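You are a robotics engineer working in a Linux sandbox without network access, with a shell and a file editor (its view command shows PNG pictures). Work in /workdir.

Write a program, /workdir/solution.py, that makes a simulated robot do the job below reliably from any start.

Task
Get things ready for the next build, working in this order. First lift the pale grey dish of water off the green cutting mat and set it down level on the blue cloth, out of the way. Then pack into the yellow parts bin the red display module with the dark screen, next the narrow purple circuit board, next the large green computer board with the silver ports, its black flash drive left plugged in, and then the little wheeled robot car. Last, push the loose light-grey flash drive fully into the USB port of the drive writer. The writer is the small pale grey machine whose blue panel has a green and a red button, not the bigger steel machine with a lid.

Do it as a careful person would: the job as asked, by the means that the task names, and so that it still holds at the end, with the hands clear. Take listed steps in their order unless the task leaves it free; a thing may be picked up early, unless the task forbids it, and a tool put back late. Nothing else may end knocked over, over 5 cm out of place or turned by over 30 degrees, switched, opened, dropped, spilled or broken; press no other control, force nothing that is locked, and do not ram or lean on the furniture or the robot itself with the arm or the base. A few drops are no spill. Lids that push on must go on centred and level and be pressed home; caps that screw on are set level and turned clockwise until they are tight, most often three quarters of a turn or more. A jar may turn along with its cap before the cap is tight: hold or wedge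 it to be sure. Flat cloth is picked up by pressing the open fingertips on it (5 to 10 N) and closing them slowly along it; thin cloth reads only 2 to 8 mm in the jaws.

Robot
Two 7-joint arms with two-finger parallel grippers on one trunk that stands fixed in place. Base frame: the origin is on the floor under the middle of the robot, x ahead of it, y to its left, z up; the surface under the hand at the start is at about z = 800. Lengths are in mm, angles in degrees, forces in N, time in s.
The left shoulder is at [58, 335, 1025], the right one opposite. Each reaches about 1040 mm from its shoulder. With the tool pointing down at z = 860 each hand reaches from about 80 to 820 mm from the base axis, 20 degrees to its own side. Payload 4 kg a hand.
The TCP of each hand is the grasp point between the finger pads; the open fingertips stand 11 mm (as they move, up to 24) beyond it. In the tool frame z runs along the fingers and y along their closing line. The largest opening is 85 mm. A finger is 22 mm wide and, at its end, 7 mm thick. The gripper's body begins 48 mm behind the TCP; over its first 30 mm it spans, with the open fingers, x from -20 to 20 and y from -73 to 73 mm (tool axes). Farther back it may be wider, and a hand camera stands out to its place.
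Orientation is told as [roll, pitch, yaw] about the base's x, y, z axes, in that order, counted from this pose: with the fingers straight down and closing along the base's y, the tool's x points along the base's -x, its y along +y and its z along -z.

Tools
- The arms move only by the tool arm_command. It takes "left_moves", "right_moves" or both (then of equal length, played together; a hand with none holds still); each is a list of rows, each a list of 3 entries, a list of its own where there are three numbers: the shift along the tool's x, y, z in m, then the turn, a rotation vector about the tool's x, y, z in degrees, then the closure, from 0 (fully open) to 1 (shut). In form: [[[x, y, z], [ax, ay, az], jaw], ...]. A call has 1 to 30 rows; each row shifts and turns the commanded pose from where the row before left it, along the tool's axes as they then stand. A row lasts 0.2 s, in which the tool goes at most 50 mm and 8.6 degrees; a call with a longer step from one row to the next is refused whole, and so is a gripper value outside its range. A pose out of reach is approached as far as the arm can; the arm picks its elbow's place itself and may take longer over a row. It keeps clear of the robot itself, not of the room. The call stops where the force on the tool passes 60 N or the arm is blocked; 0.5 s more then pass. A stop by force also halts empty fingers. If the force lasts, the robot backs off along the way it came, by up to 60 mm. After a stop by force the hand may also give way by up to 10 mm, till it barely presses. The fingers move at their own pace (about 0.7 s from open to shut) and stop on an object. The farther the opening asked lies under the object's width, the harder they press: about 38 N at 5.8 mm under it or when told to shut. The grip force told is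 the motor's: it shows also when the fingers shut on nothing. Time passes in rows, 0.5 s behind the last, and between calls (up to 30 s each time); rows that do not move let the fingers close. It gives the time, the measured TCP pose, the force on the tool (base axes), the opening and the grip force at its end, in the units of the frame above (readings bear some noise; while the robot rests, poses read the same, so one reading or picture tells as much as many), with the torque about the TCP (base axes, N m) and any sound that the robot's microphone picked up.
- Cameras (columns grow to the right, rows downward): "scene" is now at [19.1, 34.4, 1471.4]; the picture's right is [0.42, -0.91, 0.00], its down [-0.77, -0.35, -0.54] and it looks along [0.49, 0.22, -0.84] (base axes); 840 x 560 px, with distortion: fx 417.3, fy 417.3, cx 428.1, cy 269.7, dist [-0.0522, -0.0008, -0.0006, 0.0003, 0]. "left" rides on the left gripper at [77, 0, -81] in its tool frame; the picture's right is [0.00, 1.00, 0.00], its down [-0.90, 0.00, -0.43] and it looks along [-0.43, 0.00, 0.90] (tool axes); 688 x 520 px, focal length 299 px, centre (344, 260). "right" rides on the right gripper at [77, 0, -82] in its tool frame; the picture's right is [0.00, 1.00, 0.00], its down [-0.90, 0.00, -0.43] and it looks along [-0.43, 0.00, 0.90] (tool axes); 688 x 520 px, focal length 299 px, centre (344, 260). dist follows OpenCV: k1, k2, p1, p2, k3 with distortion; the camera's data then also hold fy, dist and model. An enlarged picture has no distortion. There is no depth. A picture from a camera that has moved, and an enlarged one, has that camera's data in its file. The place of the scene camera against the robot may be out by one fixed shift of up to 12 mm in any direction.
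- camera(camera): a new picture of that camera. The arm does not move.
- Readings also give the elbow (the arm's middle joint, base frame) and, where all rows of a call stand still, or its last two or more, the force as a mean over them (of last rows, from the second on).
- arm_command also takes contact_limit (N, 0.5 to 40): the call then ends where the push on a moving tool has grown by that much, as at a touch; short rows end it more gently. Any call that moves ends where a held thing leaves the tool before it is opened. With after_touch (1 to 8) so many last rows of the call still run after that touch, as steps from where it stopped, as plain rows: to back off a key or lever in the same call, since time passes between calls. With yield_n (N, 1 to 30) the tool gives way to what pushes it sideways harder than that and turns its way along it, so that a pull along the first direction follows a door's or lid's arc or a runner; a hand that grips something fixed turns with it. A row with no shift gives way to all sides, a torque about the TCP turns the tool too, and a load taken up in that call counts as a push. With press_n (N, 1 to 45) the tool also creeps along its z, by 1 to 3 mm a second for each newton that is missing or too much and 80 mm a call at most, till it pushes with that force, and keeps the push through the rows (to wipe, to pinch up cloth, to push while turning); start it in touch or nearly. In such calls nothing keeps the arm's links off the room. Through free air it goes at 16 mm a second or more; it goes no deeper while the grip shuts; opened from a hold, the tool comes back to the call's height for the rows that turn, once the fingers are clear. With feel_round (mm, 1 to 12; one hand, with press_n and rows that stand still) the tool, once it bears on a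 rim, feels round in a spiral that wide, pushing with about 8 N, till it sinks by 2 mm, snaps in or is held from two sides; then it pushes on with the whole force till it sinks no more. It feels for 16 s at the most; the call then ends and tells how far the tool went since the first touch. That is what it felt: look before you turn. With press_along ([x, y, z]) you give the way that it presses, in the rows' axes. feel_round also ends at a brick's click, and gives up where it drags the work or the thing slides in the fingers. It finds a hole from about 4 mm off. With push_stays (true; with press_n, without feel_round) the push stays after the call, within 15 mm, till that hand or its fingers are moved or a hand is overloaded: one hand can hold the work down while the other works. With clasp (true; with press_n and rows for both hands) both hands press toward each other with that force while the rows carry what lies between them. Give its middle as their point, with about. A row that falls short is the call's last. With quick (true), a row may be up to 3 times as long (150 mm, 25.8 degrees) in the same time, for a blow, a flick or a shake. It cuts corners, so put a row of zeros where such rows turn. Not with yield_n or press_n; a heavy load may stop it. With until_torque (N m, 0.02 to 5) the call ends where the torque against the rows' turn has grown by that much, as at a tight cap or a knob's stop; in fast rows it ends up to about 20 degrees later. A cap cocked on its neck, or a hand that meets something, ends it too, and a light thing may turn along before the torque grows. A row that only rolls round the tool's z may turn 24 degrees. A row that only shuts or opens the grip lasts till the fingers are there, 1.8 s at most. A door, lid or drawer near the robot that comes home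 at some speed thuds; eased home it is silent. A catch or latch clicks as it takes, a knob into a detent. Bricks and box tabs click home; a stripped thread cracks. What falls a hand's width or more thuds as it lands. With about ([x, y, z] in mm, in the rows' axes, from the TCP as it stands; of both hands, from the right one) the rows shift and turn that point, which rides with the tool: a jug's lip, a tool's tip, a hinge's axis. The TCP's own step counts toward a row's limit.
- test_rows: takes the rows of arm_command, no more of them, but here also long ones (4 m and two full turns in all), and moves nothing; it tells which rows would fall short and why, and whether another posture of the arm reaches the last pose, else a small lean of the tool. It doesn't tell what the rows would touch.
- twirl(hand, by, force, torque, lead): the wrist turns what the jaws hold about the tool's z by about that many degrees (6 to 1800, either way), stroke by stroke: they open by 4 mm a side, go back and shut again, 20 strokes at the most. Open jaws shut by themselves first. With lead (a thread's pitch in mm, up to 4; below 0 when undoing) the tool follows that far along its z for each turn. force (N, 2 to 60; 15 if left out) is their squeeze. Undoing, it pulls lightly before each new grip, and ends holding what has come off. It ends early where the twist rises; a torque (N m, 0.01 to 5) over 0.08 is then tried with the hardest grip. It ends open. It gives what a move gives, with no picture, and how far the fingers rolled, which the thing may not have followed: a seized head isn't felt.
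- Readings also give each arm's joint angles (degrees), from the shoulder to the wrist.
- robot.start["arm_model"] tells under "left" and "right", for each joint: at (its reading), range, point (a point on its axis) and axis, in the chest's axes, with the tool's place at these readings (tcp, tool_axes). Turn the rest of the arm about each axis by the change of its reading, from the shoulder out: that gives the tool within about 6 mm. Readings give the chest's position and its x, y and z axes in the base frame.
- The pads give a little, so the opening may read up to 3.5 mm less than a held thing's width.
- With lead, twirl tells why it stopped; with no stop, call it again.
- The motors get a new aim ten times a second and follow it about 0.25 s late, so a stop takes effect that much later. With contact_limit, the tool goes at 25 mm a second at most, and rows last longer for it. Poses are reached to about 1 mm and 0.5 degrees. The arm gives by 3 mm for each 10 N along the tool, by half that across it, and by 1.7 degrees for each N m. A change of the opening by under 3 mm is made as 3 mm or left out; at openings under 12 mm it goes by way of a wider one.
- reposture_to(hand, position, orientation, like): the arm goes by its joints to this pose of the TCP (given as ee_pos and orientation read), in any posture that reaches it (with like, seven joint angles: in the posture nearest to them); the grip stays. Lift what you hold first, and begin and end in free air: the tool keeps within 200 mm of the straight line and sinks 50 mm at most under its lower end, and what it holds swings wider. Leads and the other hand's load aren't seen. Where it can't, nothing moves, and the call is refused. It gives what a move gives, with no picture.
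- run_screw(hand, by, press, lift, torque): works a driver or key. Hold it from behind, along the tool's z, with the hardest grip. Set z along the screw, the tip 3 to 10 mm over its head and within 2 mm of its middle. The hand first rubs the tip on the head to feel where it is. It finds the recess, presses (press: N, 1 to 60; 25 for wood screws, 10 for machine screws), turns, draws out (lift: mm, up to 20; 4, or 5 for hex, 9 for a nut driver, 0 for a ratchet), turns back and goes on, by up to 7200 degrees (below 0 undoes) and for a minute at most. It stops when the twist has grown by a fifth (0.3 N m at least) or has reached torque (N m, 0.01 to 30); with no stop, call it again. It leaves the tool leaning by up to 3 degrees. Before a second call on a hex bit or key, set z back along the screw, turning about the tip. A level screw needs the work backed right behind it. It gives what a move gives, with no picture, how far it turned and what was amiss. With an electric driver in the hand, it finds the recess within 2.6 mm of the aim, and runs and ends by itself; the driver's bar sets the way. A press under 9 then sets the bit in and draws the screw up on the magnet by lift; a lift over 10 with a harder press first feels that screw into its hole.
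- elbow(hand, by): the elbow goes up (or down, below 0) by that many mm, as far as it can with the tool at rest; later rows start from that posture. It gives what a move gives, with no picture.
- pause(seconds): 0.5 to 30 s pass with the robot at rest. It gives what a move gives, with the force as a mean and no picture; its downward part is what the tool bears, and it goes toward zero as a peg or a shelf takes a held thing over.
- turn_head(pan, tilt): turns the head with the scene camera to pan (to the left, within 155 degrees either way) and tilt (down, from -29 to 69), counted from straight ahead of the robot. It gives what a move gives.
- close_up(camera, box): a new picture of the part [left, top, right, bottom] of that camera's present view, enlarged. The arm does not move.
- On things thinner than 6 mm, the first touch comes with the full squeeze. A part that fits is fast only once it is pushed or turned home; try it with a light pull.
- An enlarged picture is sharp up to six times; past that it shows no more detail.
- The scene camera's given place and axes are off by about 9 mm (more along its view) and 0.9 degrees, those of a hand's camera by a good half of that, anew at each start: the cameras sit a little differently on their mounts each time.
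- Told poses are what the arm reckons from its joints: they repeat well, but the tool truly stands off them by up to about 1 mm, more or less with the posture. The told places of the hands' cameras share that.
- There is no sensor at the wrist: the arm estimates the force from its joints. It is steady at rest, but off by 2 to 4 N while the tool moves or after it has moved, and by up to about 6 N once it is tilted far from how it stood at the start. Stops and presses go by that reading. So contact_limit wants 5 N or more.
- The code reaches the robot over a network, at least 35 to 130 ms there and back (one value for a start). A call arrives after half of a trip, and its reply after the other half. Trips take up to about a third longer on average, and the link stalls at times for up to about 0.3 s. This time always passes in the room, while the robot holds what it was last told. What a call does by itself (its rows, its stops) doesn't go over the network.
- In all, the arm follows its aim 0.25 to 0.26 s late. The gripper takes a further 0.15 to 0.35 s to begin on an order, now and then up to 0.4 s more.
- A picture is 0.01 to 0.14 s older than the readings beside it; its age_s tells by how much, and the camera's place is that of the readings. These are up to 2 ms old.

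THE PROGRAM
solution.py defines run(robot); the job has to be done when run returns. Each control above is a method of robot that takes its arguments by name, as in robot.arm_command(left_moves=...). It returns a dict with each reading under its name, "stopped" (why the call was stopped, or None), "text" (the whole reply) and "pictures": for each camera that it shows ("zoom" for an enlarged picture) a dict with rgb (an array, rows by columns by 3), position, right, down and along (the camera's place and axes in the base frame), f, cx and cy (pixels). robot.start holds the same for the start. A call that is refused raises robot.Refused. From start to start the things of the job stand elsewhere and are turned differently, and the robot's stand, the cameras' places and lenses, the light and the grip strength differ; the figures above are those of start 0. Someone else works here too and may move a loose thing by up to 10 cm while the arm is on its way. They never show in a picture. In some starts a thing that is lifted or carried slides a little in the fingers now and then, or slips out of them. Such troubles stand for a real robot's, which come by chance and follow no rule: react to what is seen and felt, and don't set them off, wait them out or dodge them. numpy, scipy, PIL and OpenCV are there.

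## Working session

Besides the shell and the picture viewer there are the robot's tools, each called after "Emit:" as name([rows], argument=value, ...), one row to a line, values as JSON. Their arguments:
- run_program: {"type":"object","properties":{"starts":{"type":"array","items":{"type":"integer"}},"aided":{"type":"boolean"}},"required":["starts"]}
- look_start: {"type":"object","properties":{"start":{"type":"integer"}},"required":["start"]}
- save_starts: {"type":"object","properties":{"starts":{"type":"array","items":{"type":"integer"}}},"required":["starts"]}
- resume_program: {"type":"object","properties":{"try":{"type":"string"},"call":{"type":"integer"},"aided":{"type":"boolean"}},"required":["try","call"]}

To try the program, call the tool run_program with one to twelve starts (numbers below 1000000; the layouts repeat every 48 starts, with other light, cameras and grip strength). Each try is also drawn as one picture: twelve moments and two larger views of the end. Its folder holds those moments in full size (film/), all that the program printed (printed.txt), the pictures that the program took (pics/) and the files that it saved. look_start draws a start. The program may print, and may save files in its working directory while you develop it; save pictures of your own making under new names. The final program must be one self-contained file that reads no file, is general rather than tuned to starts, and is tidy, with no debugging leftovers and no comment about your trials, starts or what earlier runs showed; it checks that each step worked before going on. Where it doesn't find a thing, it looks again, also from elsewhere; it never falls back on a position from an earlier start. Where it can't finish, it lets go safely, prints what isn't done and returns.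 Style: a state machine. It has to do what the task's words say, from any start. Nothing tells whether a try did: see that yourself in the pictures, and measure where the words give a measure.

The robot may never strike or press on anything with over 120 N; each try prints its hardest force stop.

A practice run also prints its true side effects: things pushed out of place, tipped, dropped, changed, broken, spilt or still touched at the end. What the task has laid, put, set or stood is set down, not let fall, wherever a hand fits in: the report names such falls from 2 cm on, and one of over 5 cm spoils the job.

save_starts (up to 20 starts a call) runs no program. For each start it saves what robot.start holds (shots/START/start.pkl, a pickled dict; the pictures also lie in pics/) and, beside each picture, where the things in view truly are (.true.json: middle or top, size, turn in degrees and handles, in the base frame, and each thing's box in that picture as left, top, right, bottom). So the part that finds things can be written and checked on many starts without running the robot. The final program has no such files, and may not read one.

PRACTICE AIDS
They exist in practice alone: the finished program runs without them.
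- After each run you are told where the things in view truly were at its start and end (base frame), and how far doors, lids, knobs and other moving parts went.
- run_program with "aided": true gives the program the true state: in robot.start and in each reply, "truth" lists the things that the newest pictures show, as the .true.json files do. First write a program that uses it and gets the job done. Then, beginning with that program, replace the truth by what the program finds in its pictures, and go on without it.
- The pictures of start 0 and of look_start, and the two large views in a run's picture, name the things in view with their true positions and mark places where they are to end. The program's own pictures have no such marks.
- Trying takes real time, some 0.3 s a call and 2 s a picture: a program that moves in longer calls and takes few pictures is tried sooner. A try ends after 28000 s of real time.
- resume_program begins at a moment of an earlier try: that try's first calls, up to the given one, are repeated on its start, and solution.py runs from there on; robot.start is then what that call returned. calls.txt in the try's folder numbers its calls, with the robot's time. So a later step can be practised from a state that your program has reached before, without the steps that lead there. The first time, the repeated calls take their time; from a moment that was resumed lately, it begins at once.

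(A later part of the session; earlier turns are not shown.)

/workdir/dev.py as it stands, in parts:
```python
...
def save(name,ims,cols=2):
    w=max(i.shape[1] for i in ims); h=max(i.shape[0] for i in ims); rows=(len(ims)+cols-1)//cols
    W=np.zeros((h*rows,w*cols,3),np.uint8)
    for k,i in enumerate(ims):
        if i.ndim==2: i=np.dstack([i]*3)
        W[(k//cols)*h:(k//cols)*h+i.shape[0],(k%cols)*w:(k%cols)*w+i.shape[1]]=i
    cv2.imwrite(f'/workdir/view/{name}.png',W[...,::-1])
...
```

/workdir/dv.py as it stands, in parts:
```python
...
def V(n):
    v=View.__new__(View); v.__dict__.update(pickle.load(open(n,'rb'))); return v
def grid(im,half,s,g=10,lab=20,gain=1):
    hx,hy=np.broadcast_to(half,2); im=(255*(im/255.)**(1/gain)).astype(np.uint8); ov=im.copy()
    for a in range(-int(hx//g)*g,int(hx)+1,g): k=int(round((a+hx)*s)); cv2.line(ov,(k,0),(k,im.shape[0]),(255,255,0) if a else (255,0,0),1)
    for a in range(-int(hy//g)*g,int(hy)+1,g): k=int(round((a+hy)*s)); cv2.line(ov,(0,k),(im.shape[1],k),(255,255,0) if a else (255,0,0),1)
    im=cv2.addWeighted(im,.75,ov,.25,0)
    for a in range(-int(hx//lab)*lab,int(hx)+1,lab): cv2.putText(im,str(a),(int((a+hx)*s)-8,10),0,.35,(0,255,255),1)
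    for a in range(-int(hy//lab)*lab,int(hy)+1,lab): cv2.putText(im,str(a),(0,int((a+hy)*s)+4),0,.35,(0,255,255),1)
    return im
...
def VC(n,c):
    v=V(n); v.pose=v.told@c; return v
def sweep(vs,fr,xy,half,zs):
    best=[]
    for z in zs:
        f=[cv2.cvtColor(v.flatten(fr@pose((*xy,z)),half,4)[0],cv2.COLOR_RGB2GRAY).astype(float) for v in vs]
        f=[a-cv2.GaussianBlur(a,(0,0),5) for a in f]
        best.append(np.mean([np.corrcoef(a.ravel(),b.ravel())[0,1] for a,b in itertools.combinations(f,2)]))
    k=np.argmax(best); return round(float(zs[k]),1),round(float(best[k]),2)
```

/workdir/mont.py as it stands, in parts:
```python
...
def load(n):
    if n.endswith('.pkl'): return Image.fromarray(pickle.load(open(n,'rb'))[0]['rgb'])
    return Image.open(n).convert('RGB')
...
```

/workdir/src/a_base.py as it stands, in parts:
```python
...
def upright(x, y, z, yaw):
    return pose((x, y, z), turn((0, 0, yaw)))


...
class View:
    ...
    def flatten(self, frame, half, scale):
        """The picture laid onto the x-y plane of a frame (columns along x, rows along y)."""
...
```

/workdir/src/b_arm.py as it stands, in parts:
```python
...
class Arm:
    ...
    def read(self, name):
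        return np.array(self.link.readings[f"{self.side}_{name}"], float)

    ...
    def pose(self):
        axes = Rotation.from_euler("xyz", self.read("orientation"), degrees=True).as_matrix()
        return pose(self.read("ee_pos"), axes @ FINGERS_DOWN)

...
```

View /workdir/view/a.png

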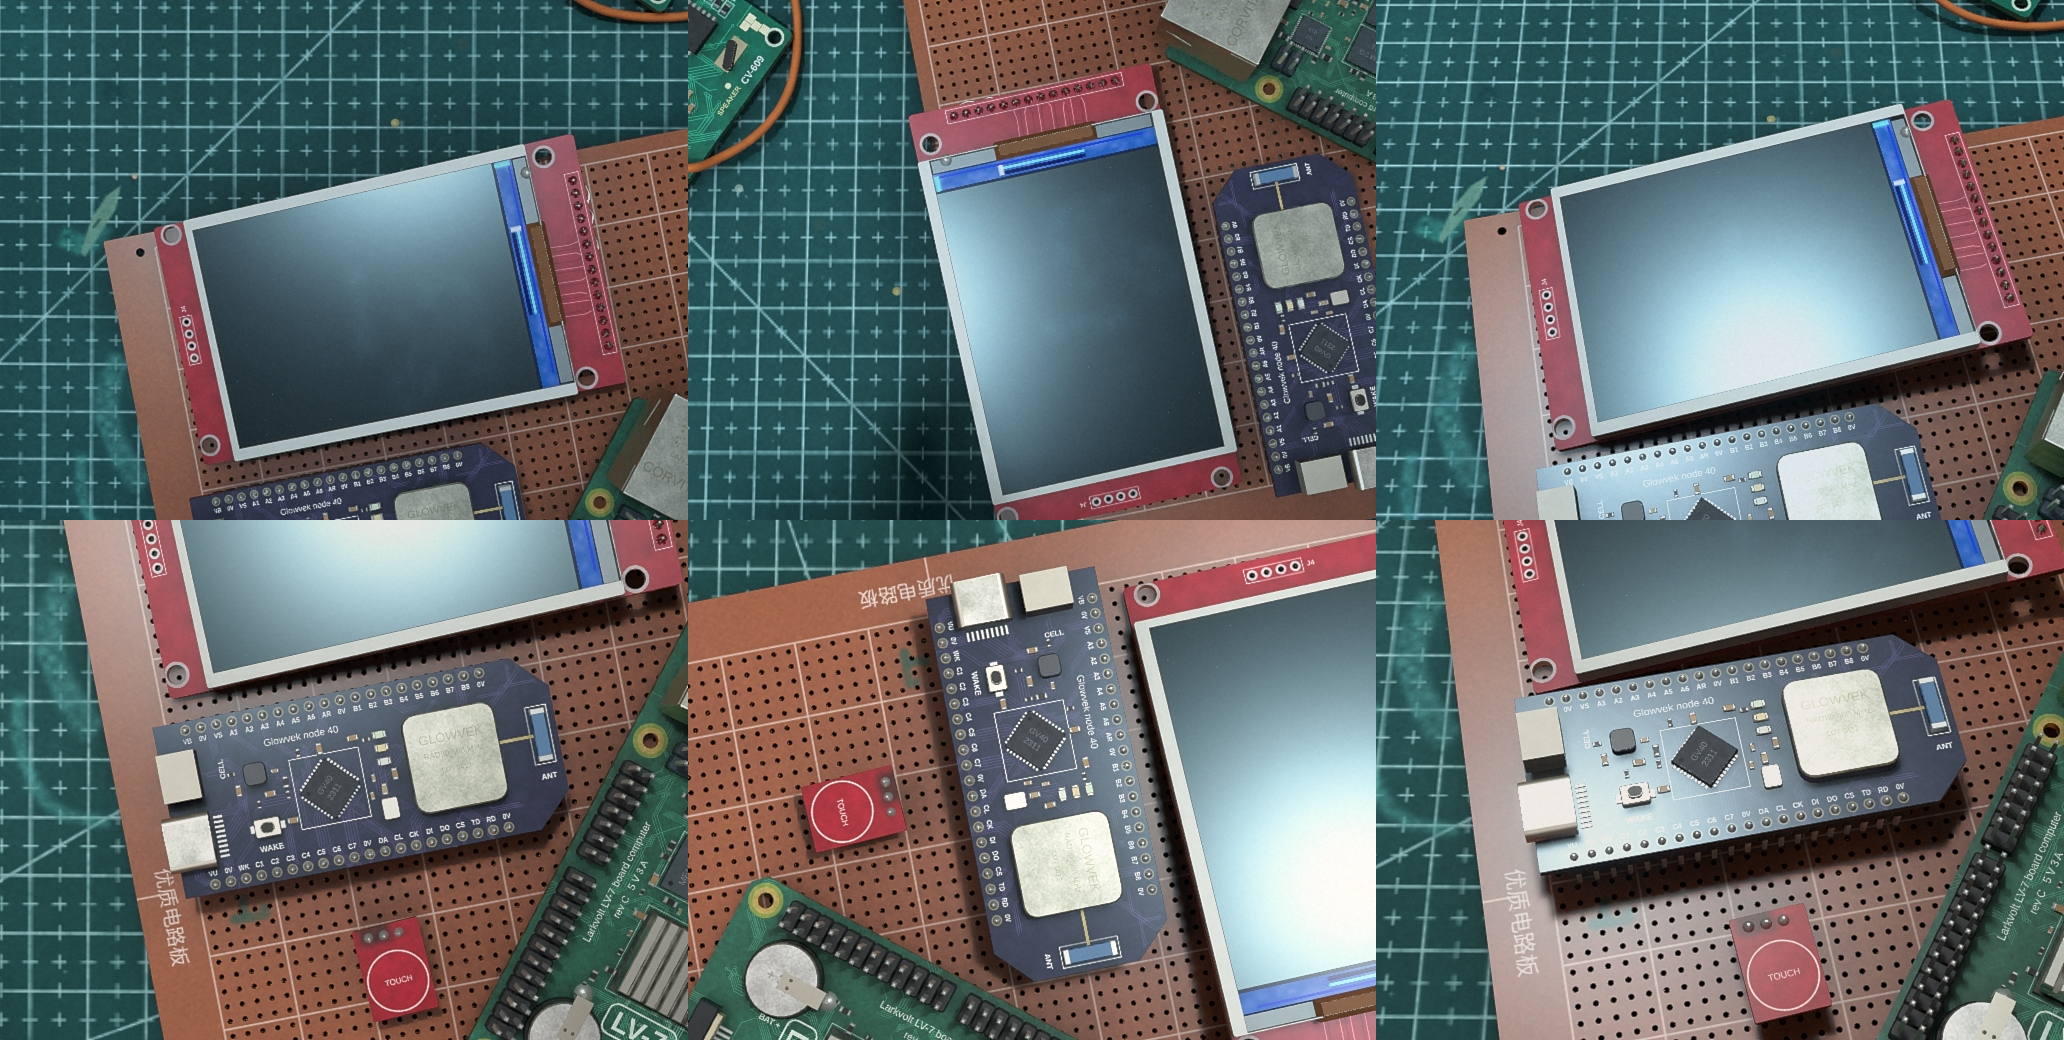

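View /workdir/view/b.png

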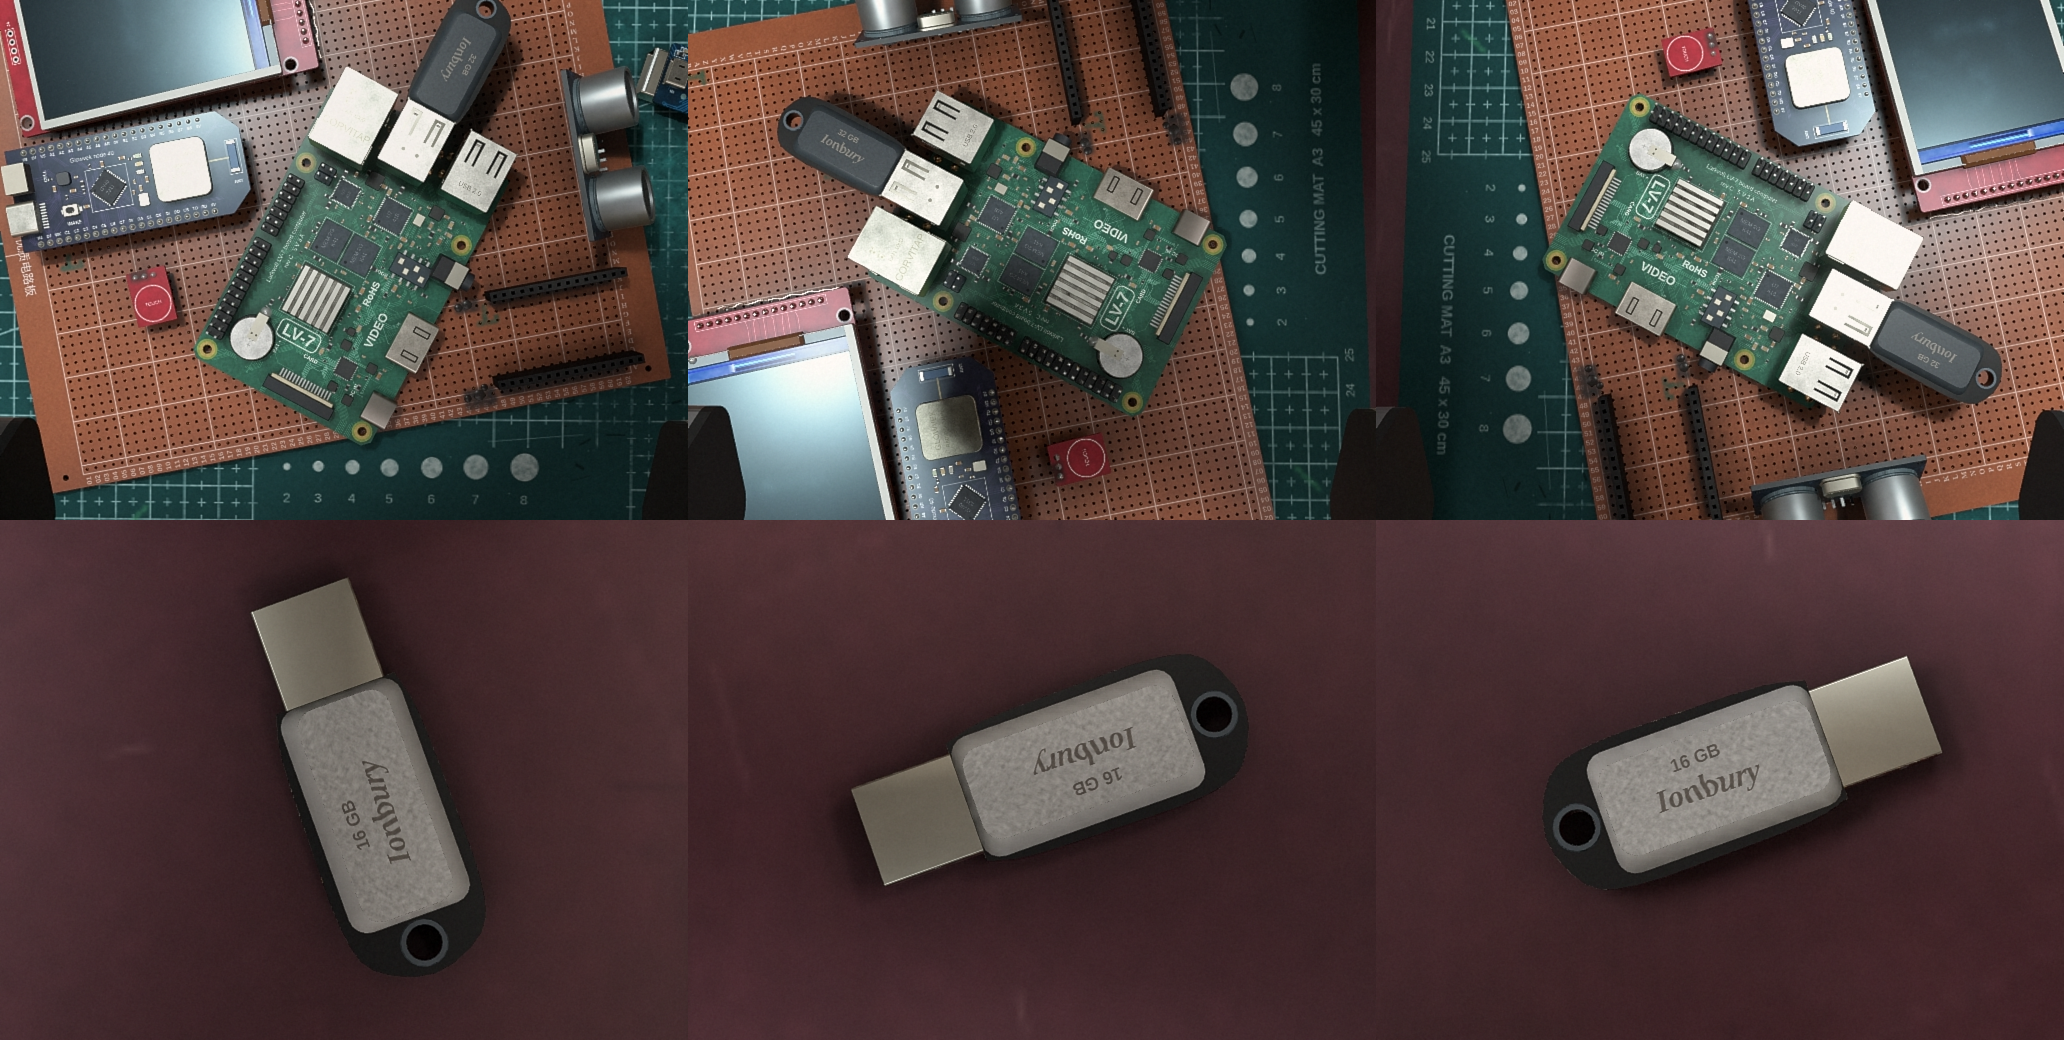

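```bash
cd /workdir && cat > /tmp/a.py <<'E'
exec(open('/workdir/dv.py').read())
d='runs/009_start5/'
C=pickle.load(open(d+'C.pkl','rb'))
def vs(n,h,ks=(1,2,3)): return [VC(d+f'{n}_{k}.pkl',C[h]) for k in ks]
D=vs('disp','left'); fr=upright(586,-7,0,-78)
for xy in [(-40,0),(40,0),(-39,20),(-39,-20),(39,20),(39,-20),(30,0),(-34,22),(-34,-22),(0,-45),(45,40)]:
    print('disp',xy,sweep(D,fr,xy,4,np.arange(800,826,.25)))
M=vs('mcu','right'); fm=upright(539,-2,0,-79)
for xy in [(0,12),(0,-12),(28,0),(14,0),(-29,5),(-29,-5),(-4,0),(-15,-5),(0,-30)]:
    print('mcu',xy,sweep(M,fm,xy,3,np.arange(800,826,.25)))
S=vs('sbc','right'); fs=upright(518,-64,0,62)
for xy in [(0,0),(-10,-15),(-10,25),(-20,-35),(0,-35),(19,-35),(0,-60),(24,15),(0,18),(10,30),(-24,20),(-24,-2)]:
    print('sbc',xy,sweep(S,fs,xy,4,np.arange(800,830,.25)))
R=vs('drive','right'); fd=upright(650,-279,0,20)
for xy in [(0,0),(-19,0),(22,5),(-8,0)]:
    print('drive',xy,sweep(R,fd,xy,3,np.arange(798,812,.25)))
ims=[grid(D[0].flatten(fr@pose((0,0,812)),(55,35),7)[0],(55,35),7),grid(M[0].flatten(fm@pose((0,0,816)),(42,27),9)[0],(42,27),9,5,10),
     grid(S[0].flatten(fs@upright(0,0,809,-90),(78,45),5)[0],(78,45),5),grid(R[0].flatten(fd@pose((0,0,805)),(30,20),13)[0],(30,20),13,5,5)]
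save('a',ims,2)
E
python /tmp/a.py
```

```text
disp (-40, 0) (809.8, 0.43)
disp (40, 0) (815.5, 0.39)
disp (-39, 20) (807.5, 0.47)
disp (-39, -20) (812.8, 0.35)
disp (39, 20) (817.2, 0.39)
disp (39, -20) (815.8, 0.26)
disp (30, 0) (816.5, 0.71)
disp (-34, 22) (812.8, 0.6)
disp (-34, -22) (811.8, 0.5)
disp (0, -45) (807.2, 0.35)
disp (45, 40) (803.2, 0.49)
mcu (0, 12) (816.8, 0.26)
mcu (0, -12) (816.2, 0.42)
mcu (28, 0) (817.2, 0.48)
mcu (14, 0) (819.0, 0.54)
mcu (-29, 5) (819.2, 0.76)
mcu (-29, -5) (817.0, 0.8)
mcu (-4, 0) (818.0, 0.23)
mcu (-15, -5) (818.2, 0.48)
mcu (0, -30) (813.0, 0.38)
sbc (0, 0) (806.0, 0.37)
sbc (-10, -15) (806.5, 0.78)
sbc (-10, 25) (806.2, 0.66)
sbc (-20, -35) (819.0, 0.78)
sbc (0, -35) (821.5, 0.74)
sbc (19, -35) (810.8, 0.11)
sbc (0, -60) (821.5, 0.51)
sbc (24, 15) (814.5, 0.41)
sbc (0, 18) (810.5, 0.85)
sbc (10, 30) (806.8, 0.72)
sbc (-24, 20) (808.5, 0.51)
sbc (-24, -2) (807.8, 0.63)
drive (0, 0) (805.0, 0.37)
drive (-19, 0) (803.8, 0.75)
drive (22, 5) (803.2, 0.78)
drive (-8, 0) (805.0, 0.36)
```

View /workdir/view/a.png

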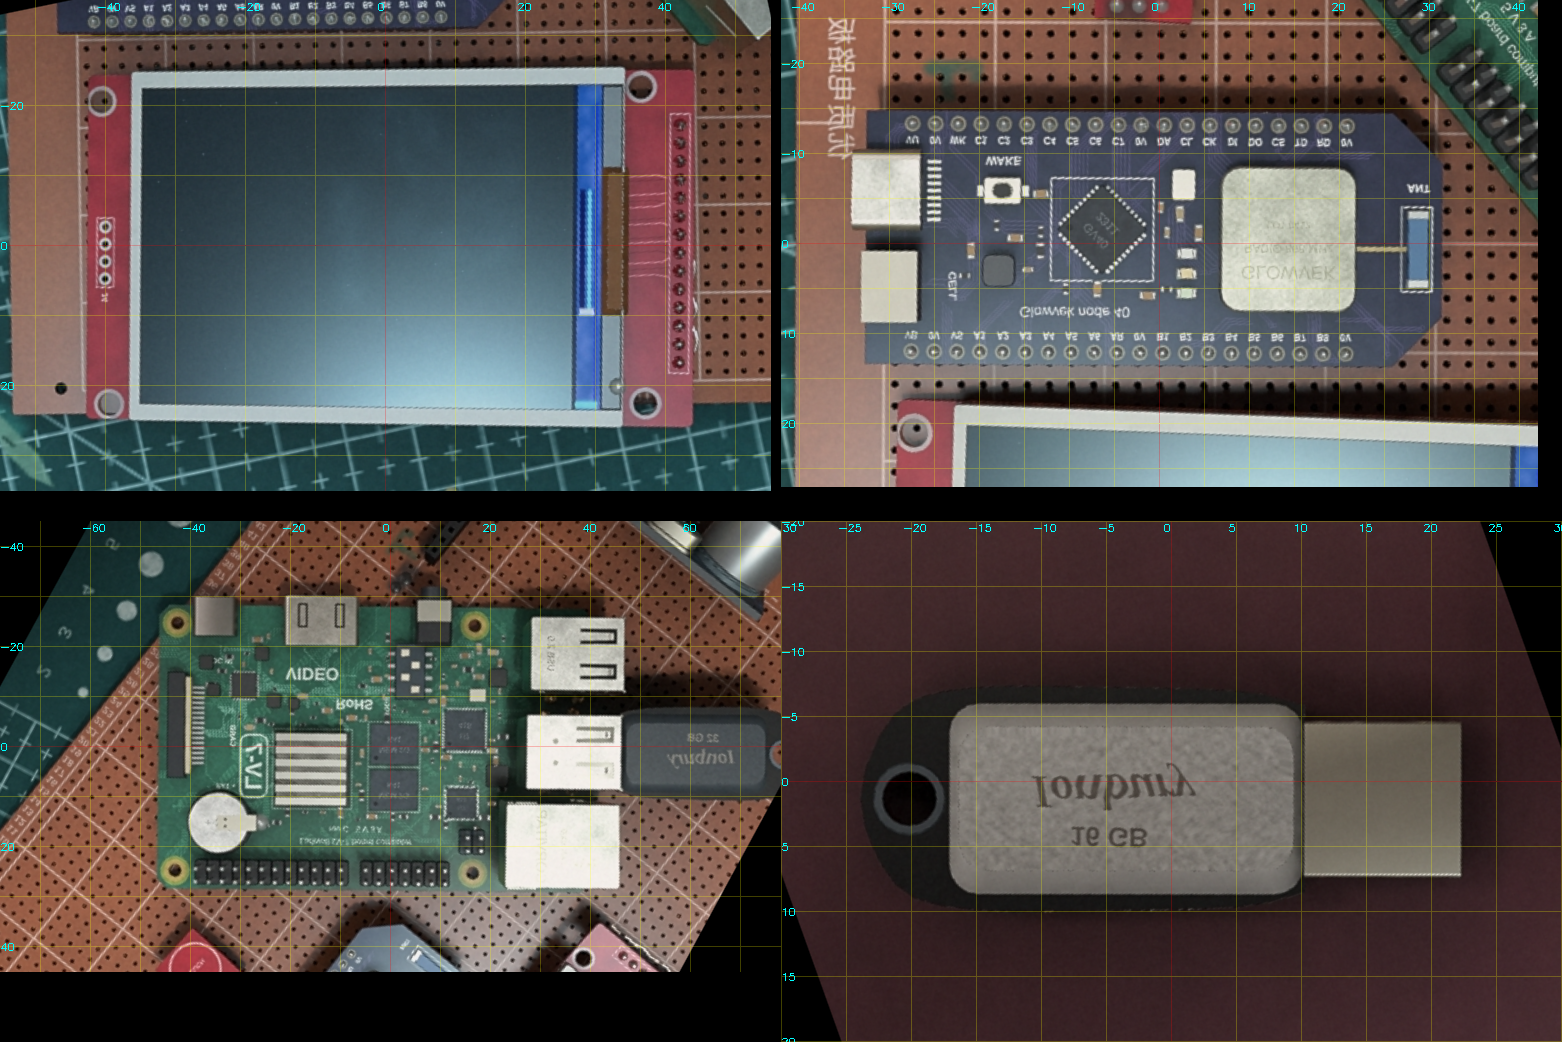

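```bash
cd /workdir && cat > /tmp/a.py <<'E'
exec(open('/workdir/dv.py').read())
d='runs/009_start5/'
C=pickle.load(open(d+'C.pkl','rb'))
ims=[V(d+f'{n}.pkl').rgb for n in ['dish_1','dish_2','writer_1','writer_2','bin_1','bin_2']]
save('a',ims,3)
ims=[V(d+f'{n}.pkl').rgb for n in ['scene','scene_mat','scene_bin','scene_wr']]
save('b',ims,2)
E
python /tmp/a.py
```

```text
(no output)
```

View /workdir/view/a.png

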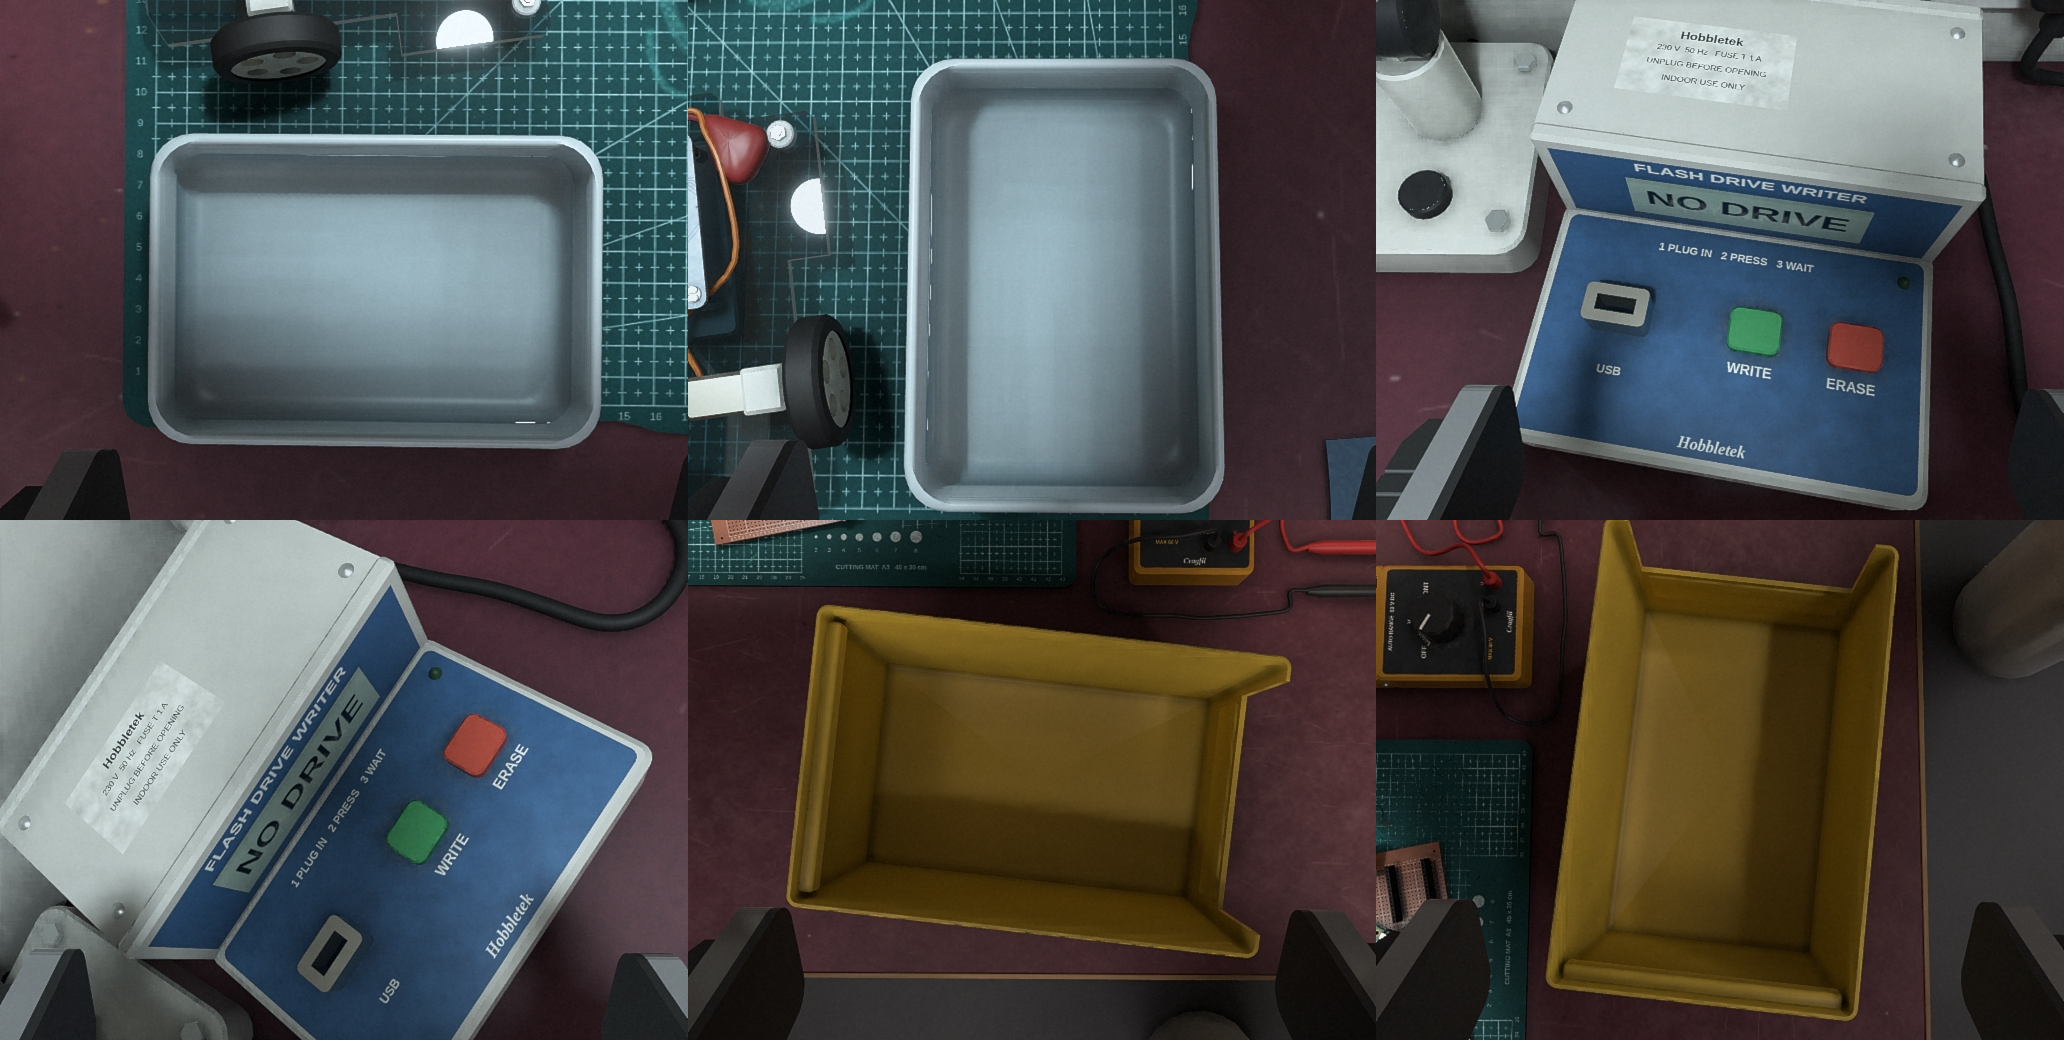

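View /workdir/view/b.png

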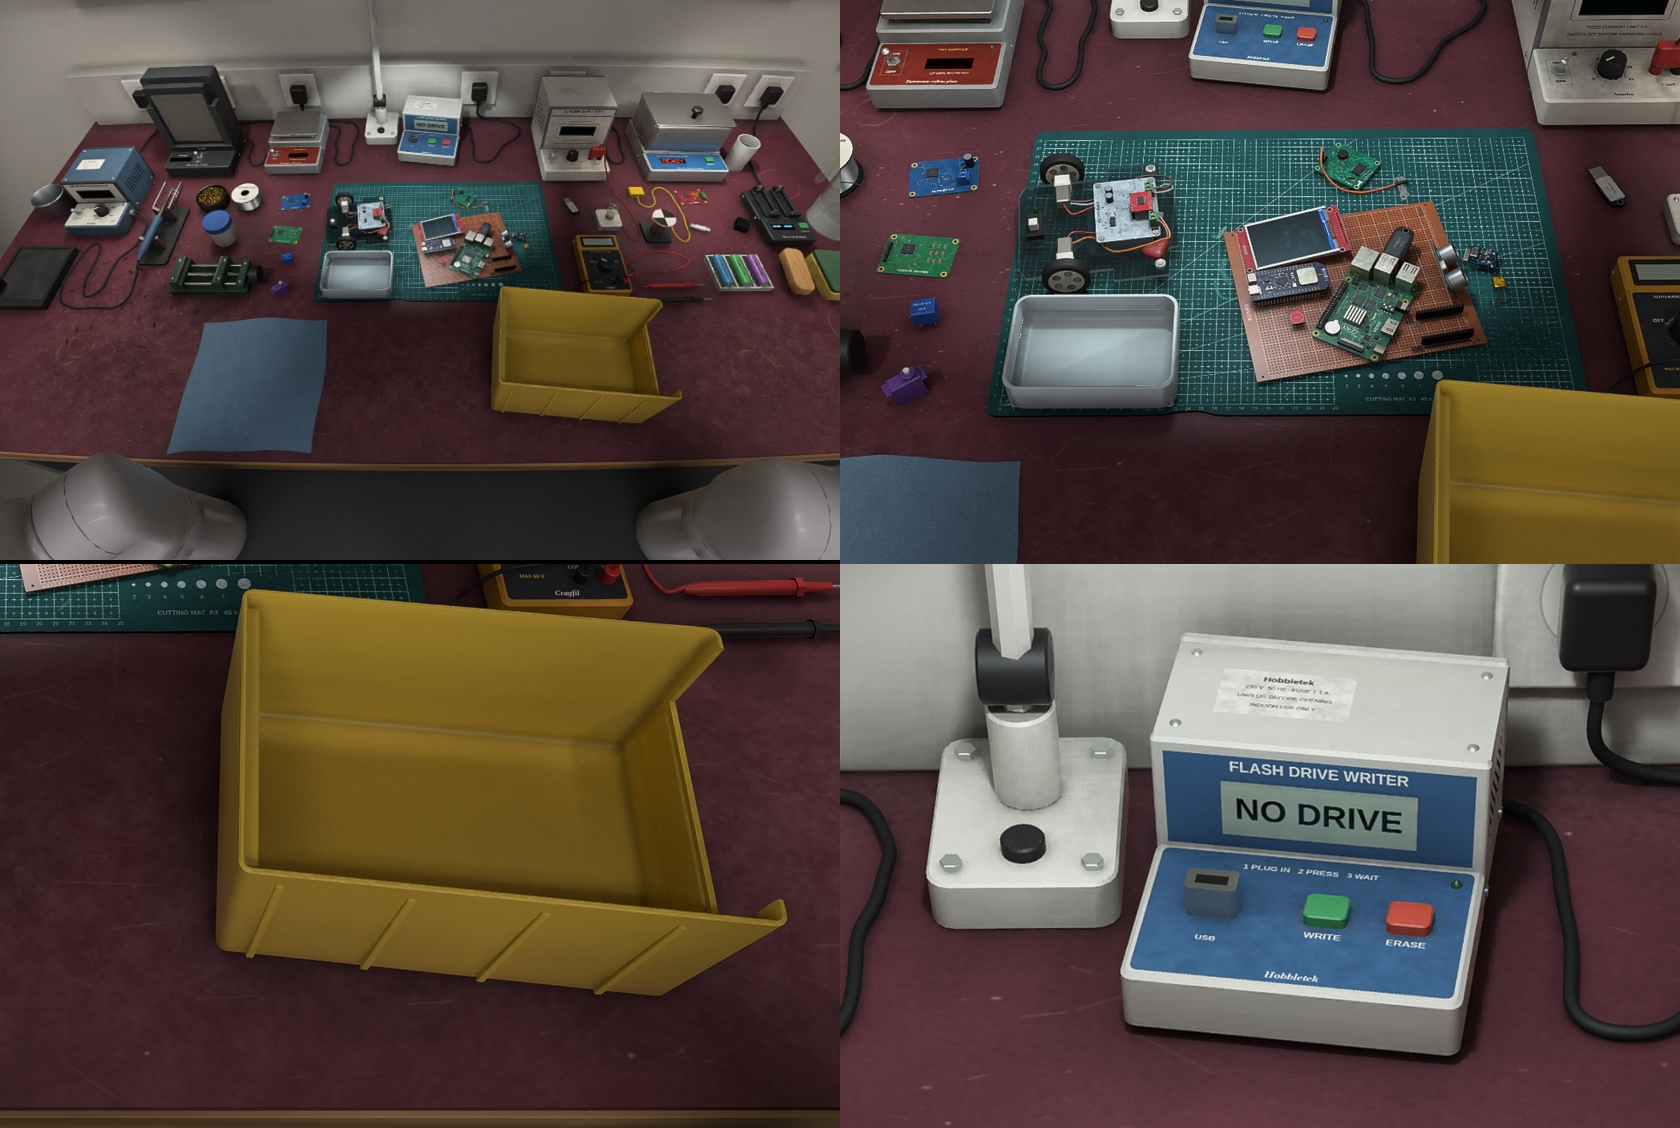

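```bash
cd /workdir && cat > /tmp/a.py <<'E'
exec(open('/workdir/dv.py').read())
d='runs/009_start5/'
C=pickle.load(open(d+'C.pkl','rb'))
def vs(n,h,ks=(1,2,3)): return [VC(d+f'{n}_{k}.pkl',C[h]) for k in ks]
W=vs('writer','left',(1,2)); fw=upright(855,13,0,-99)
for xy,h in [((-40,-27),9),((4,-30),10),((40,-30),10),((0,-10),10),((4,-50),10),((-40,-50),10),((-10,45),15),((0,-68),10)]:
    print('w',xy,sweep(W,fw,xy,h,np.arange(815,885,.25)))
D=vs('dish','left'); fd=upright(470,145,0,0)
B=vs('bin','right'); fb=upright(290,-199,0,-6)
ims=[grid(W[0].flatten(fw@pose((0,0,831)),(72,80),5)[0],(72,80),5),grid(W[0].flatten(fw@pose((-40,-27,842)),(18,20),20)[0],(18,20),20,2,4),
grid(D[0].flatten(fd@pose((0,0,835)),(60,72),5.5)[0],(60,72),5.5),]
save('a',ims,3)
ims=[grid(B[k].flatten(fb@upright(0,0,z,90),(135,90),2.6)[0],(135,90),2.6,gain=1.6) for k,z in [(0,925),(1,925),(0,804),(1,804),(0,865),(1,865)]]
save('b',ims,2)
E
python /tmp/a.py
```

```text
w (-40, -27) (855.8, 0.43)
w (4, -30) (852.0, 0.41)
w (40, -30) (841.5, 0.38)
w (0, -10) (873.8, 0.34)
w (4, -50) (840.2, 0.32)
w (-40, -50) (840.0, 0.19)
w (-10, 45) (881.8, 0.28)
w (0, -68) (837.8, 0.41)
```

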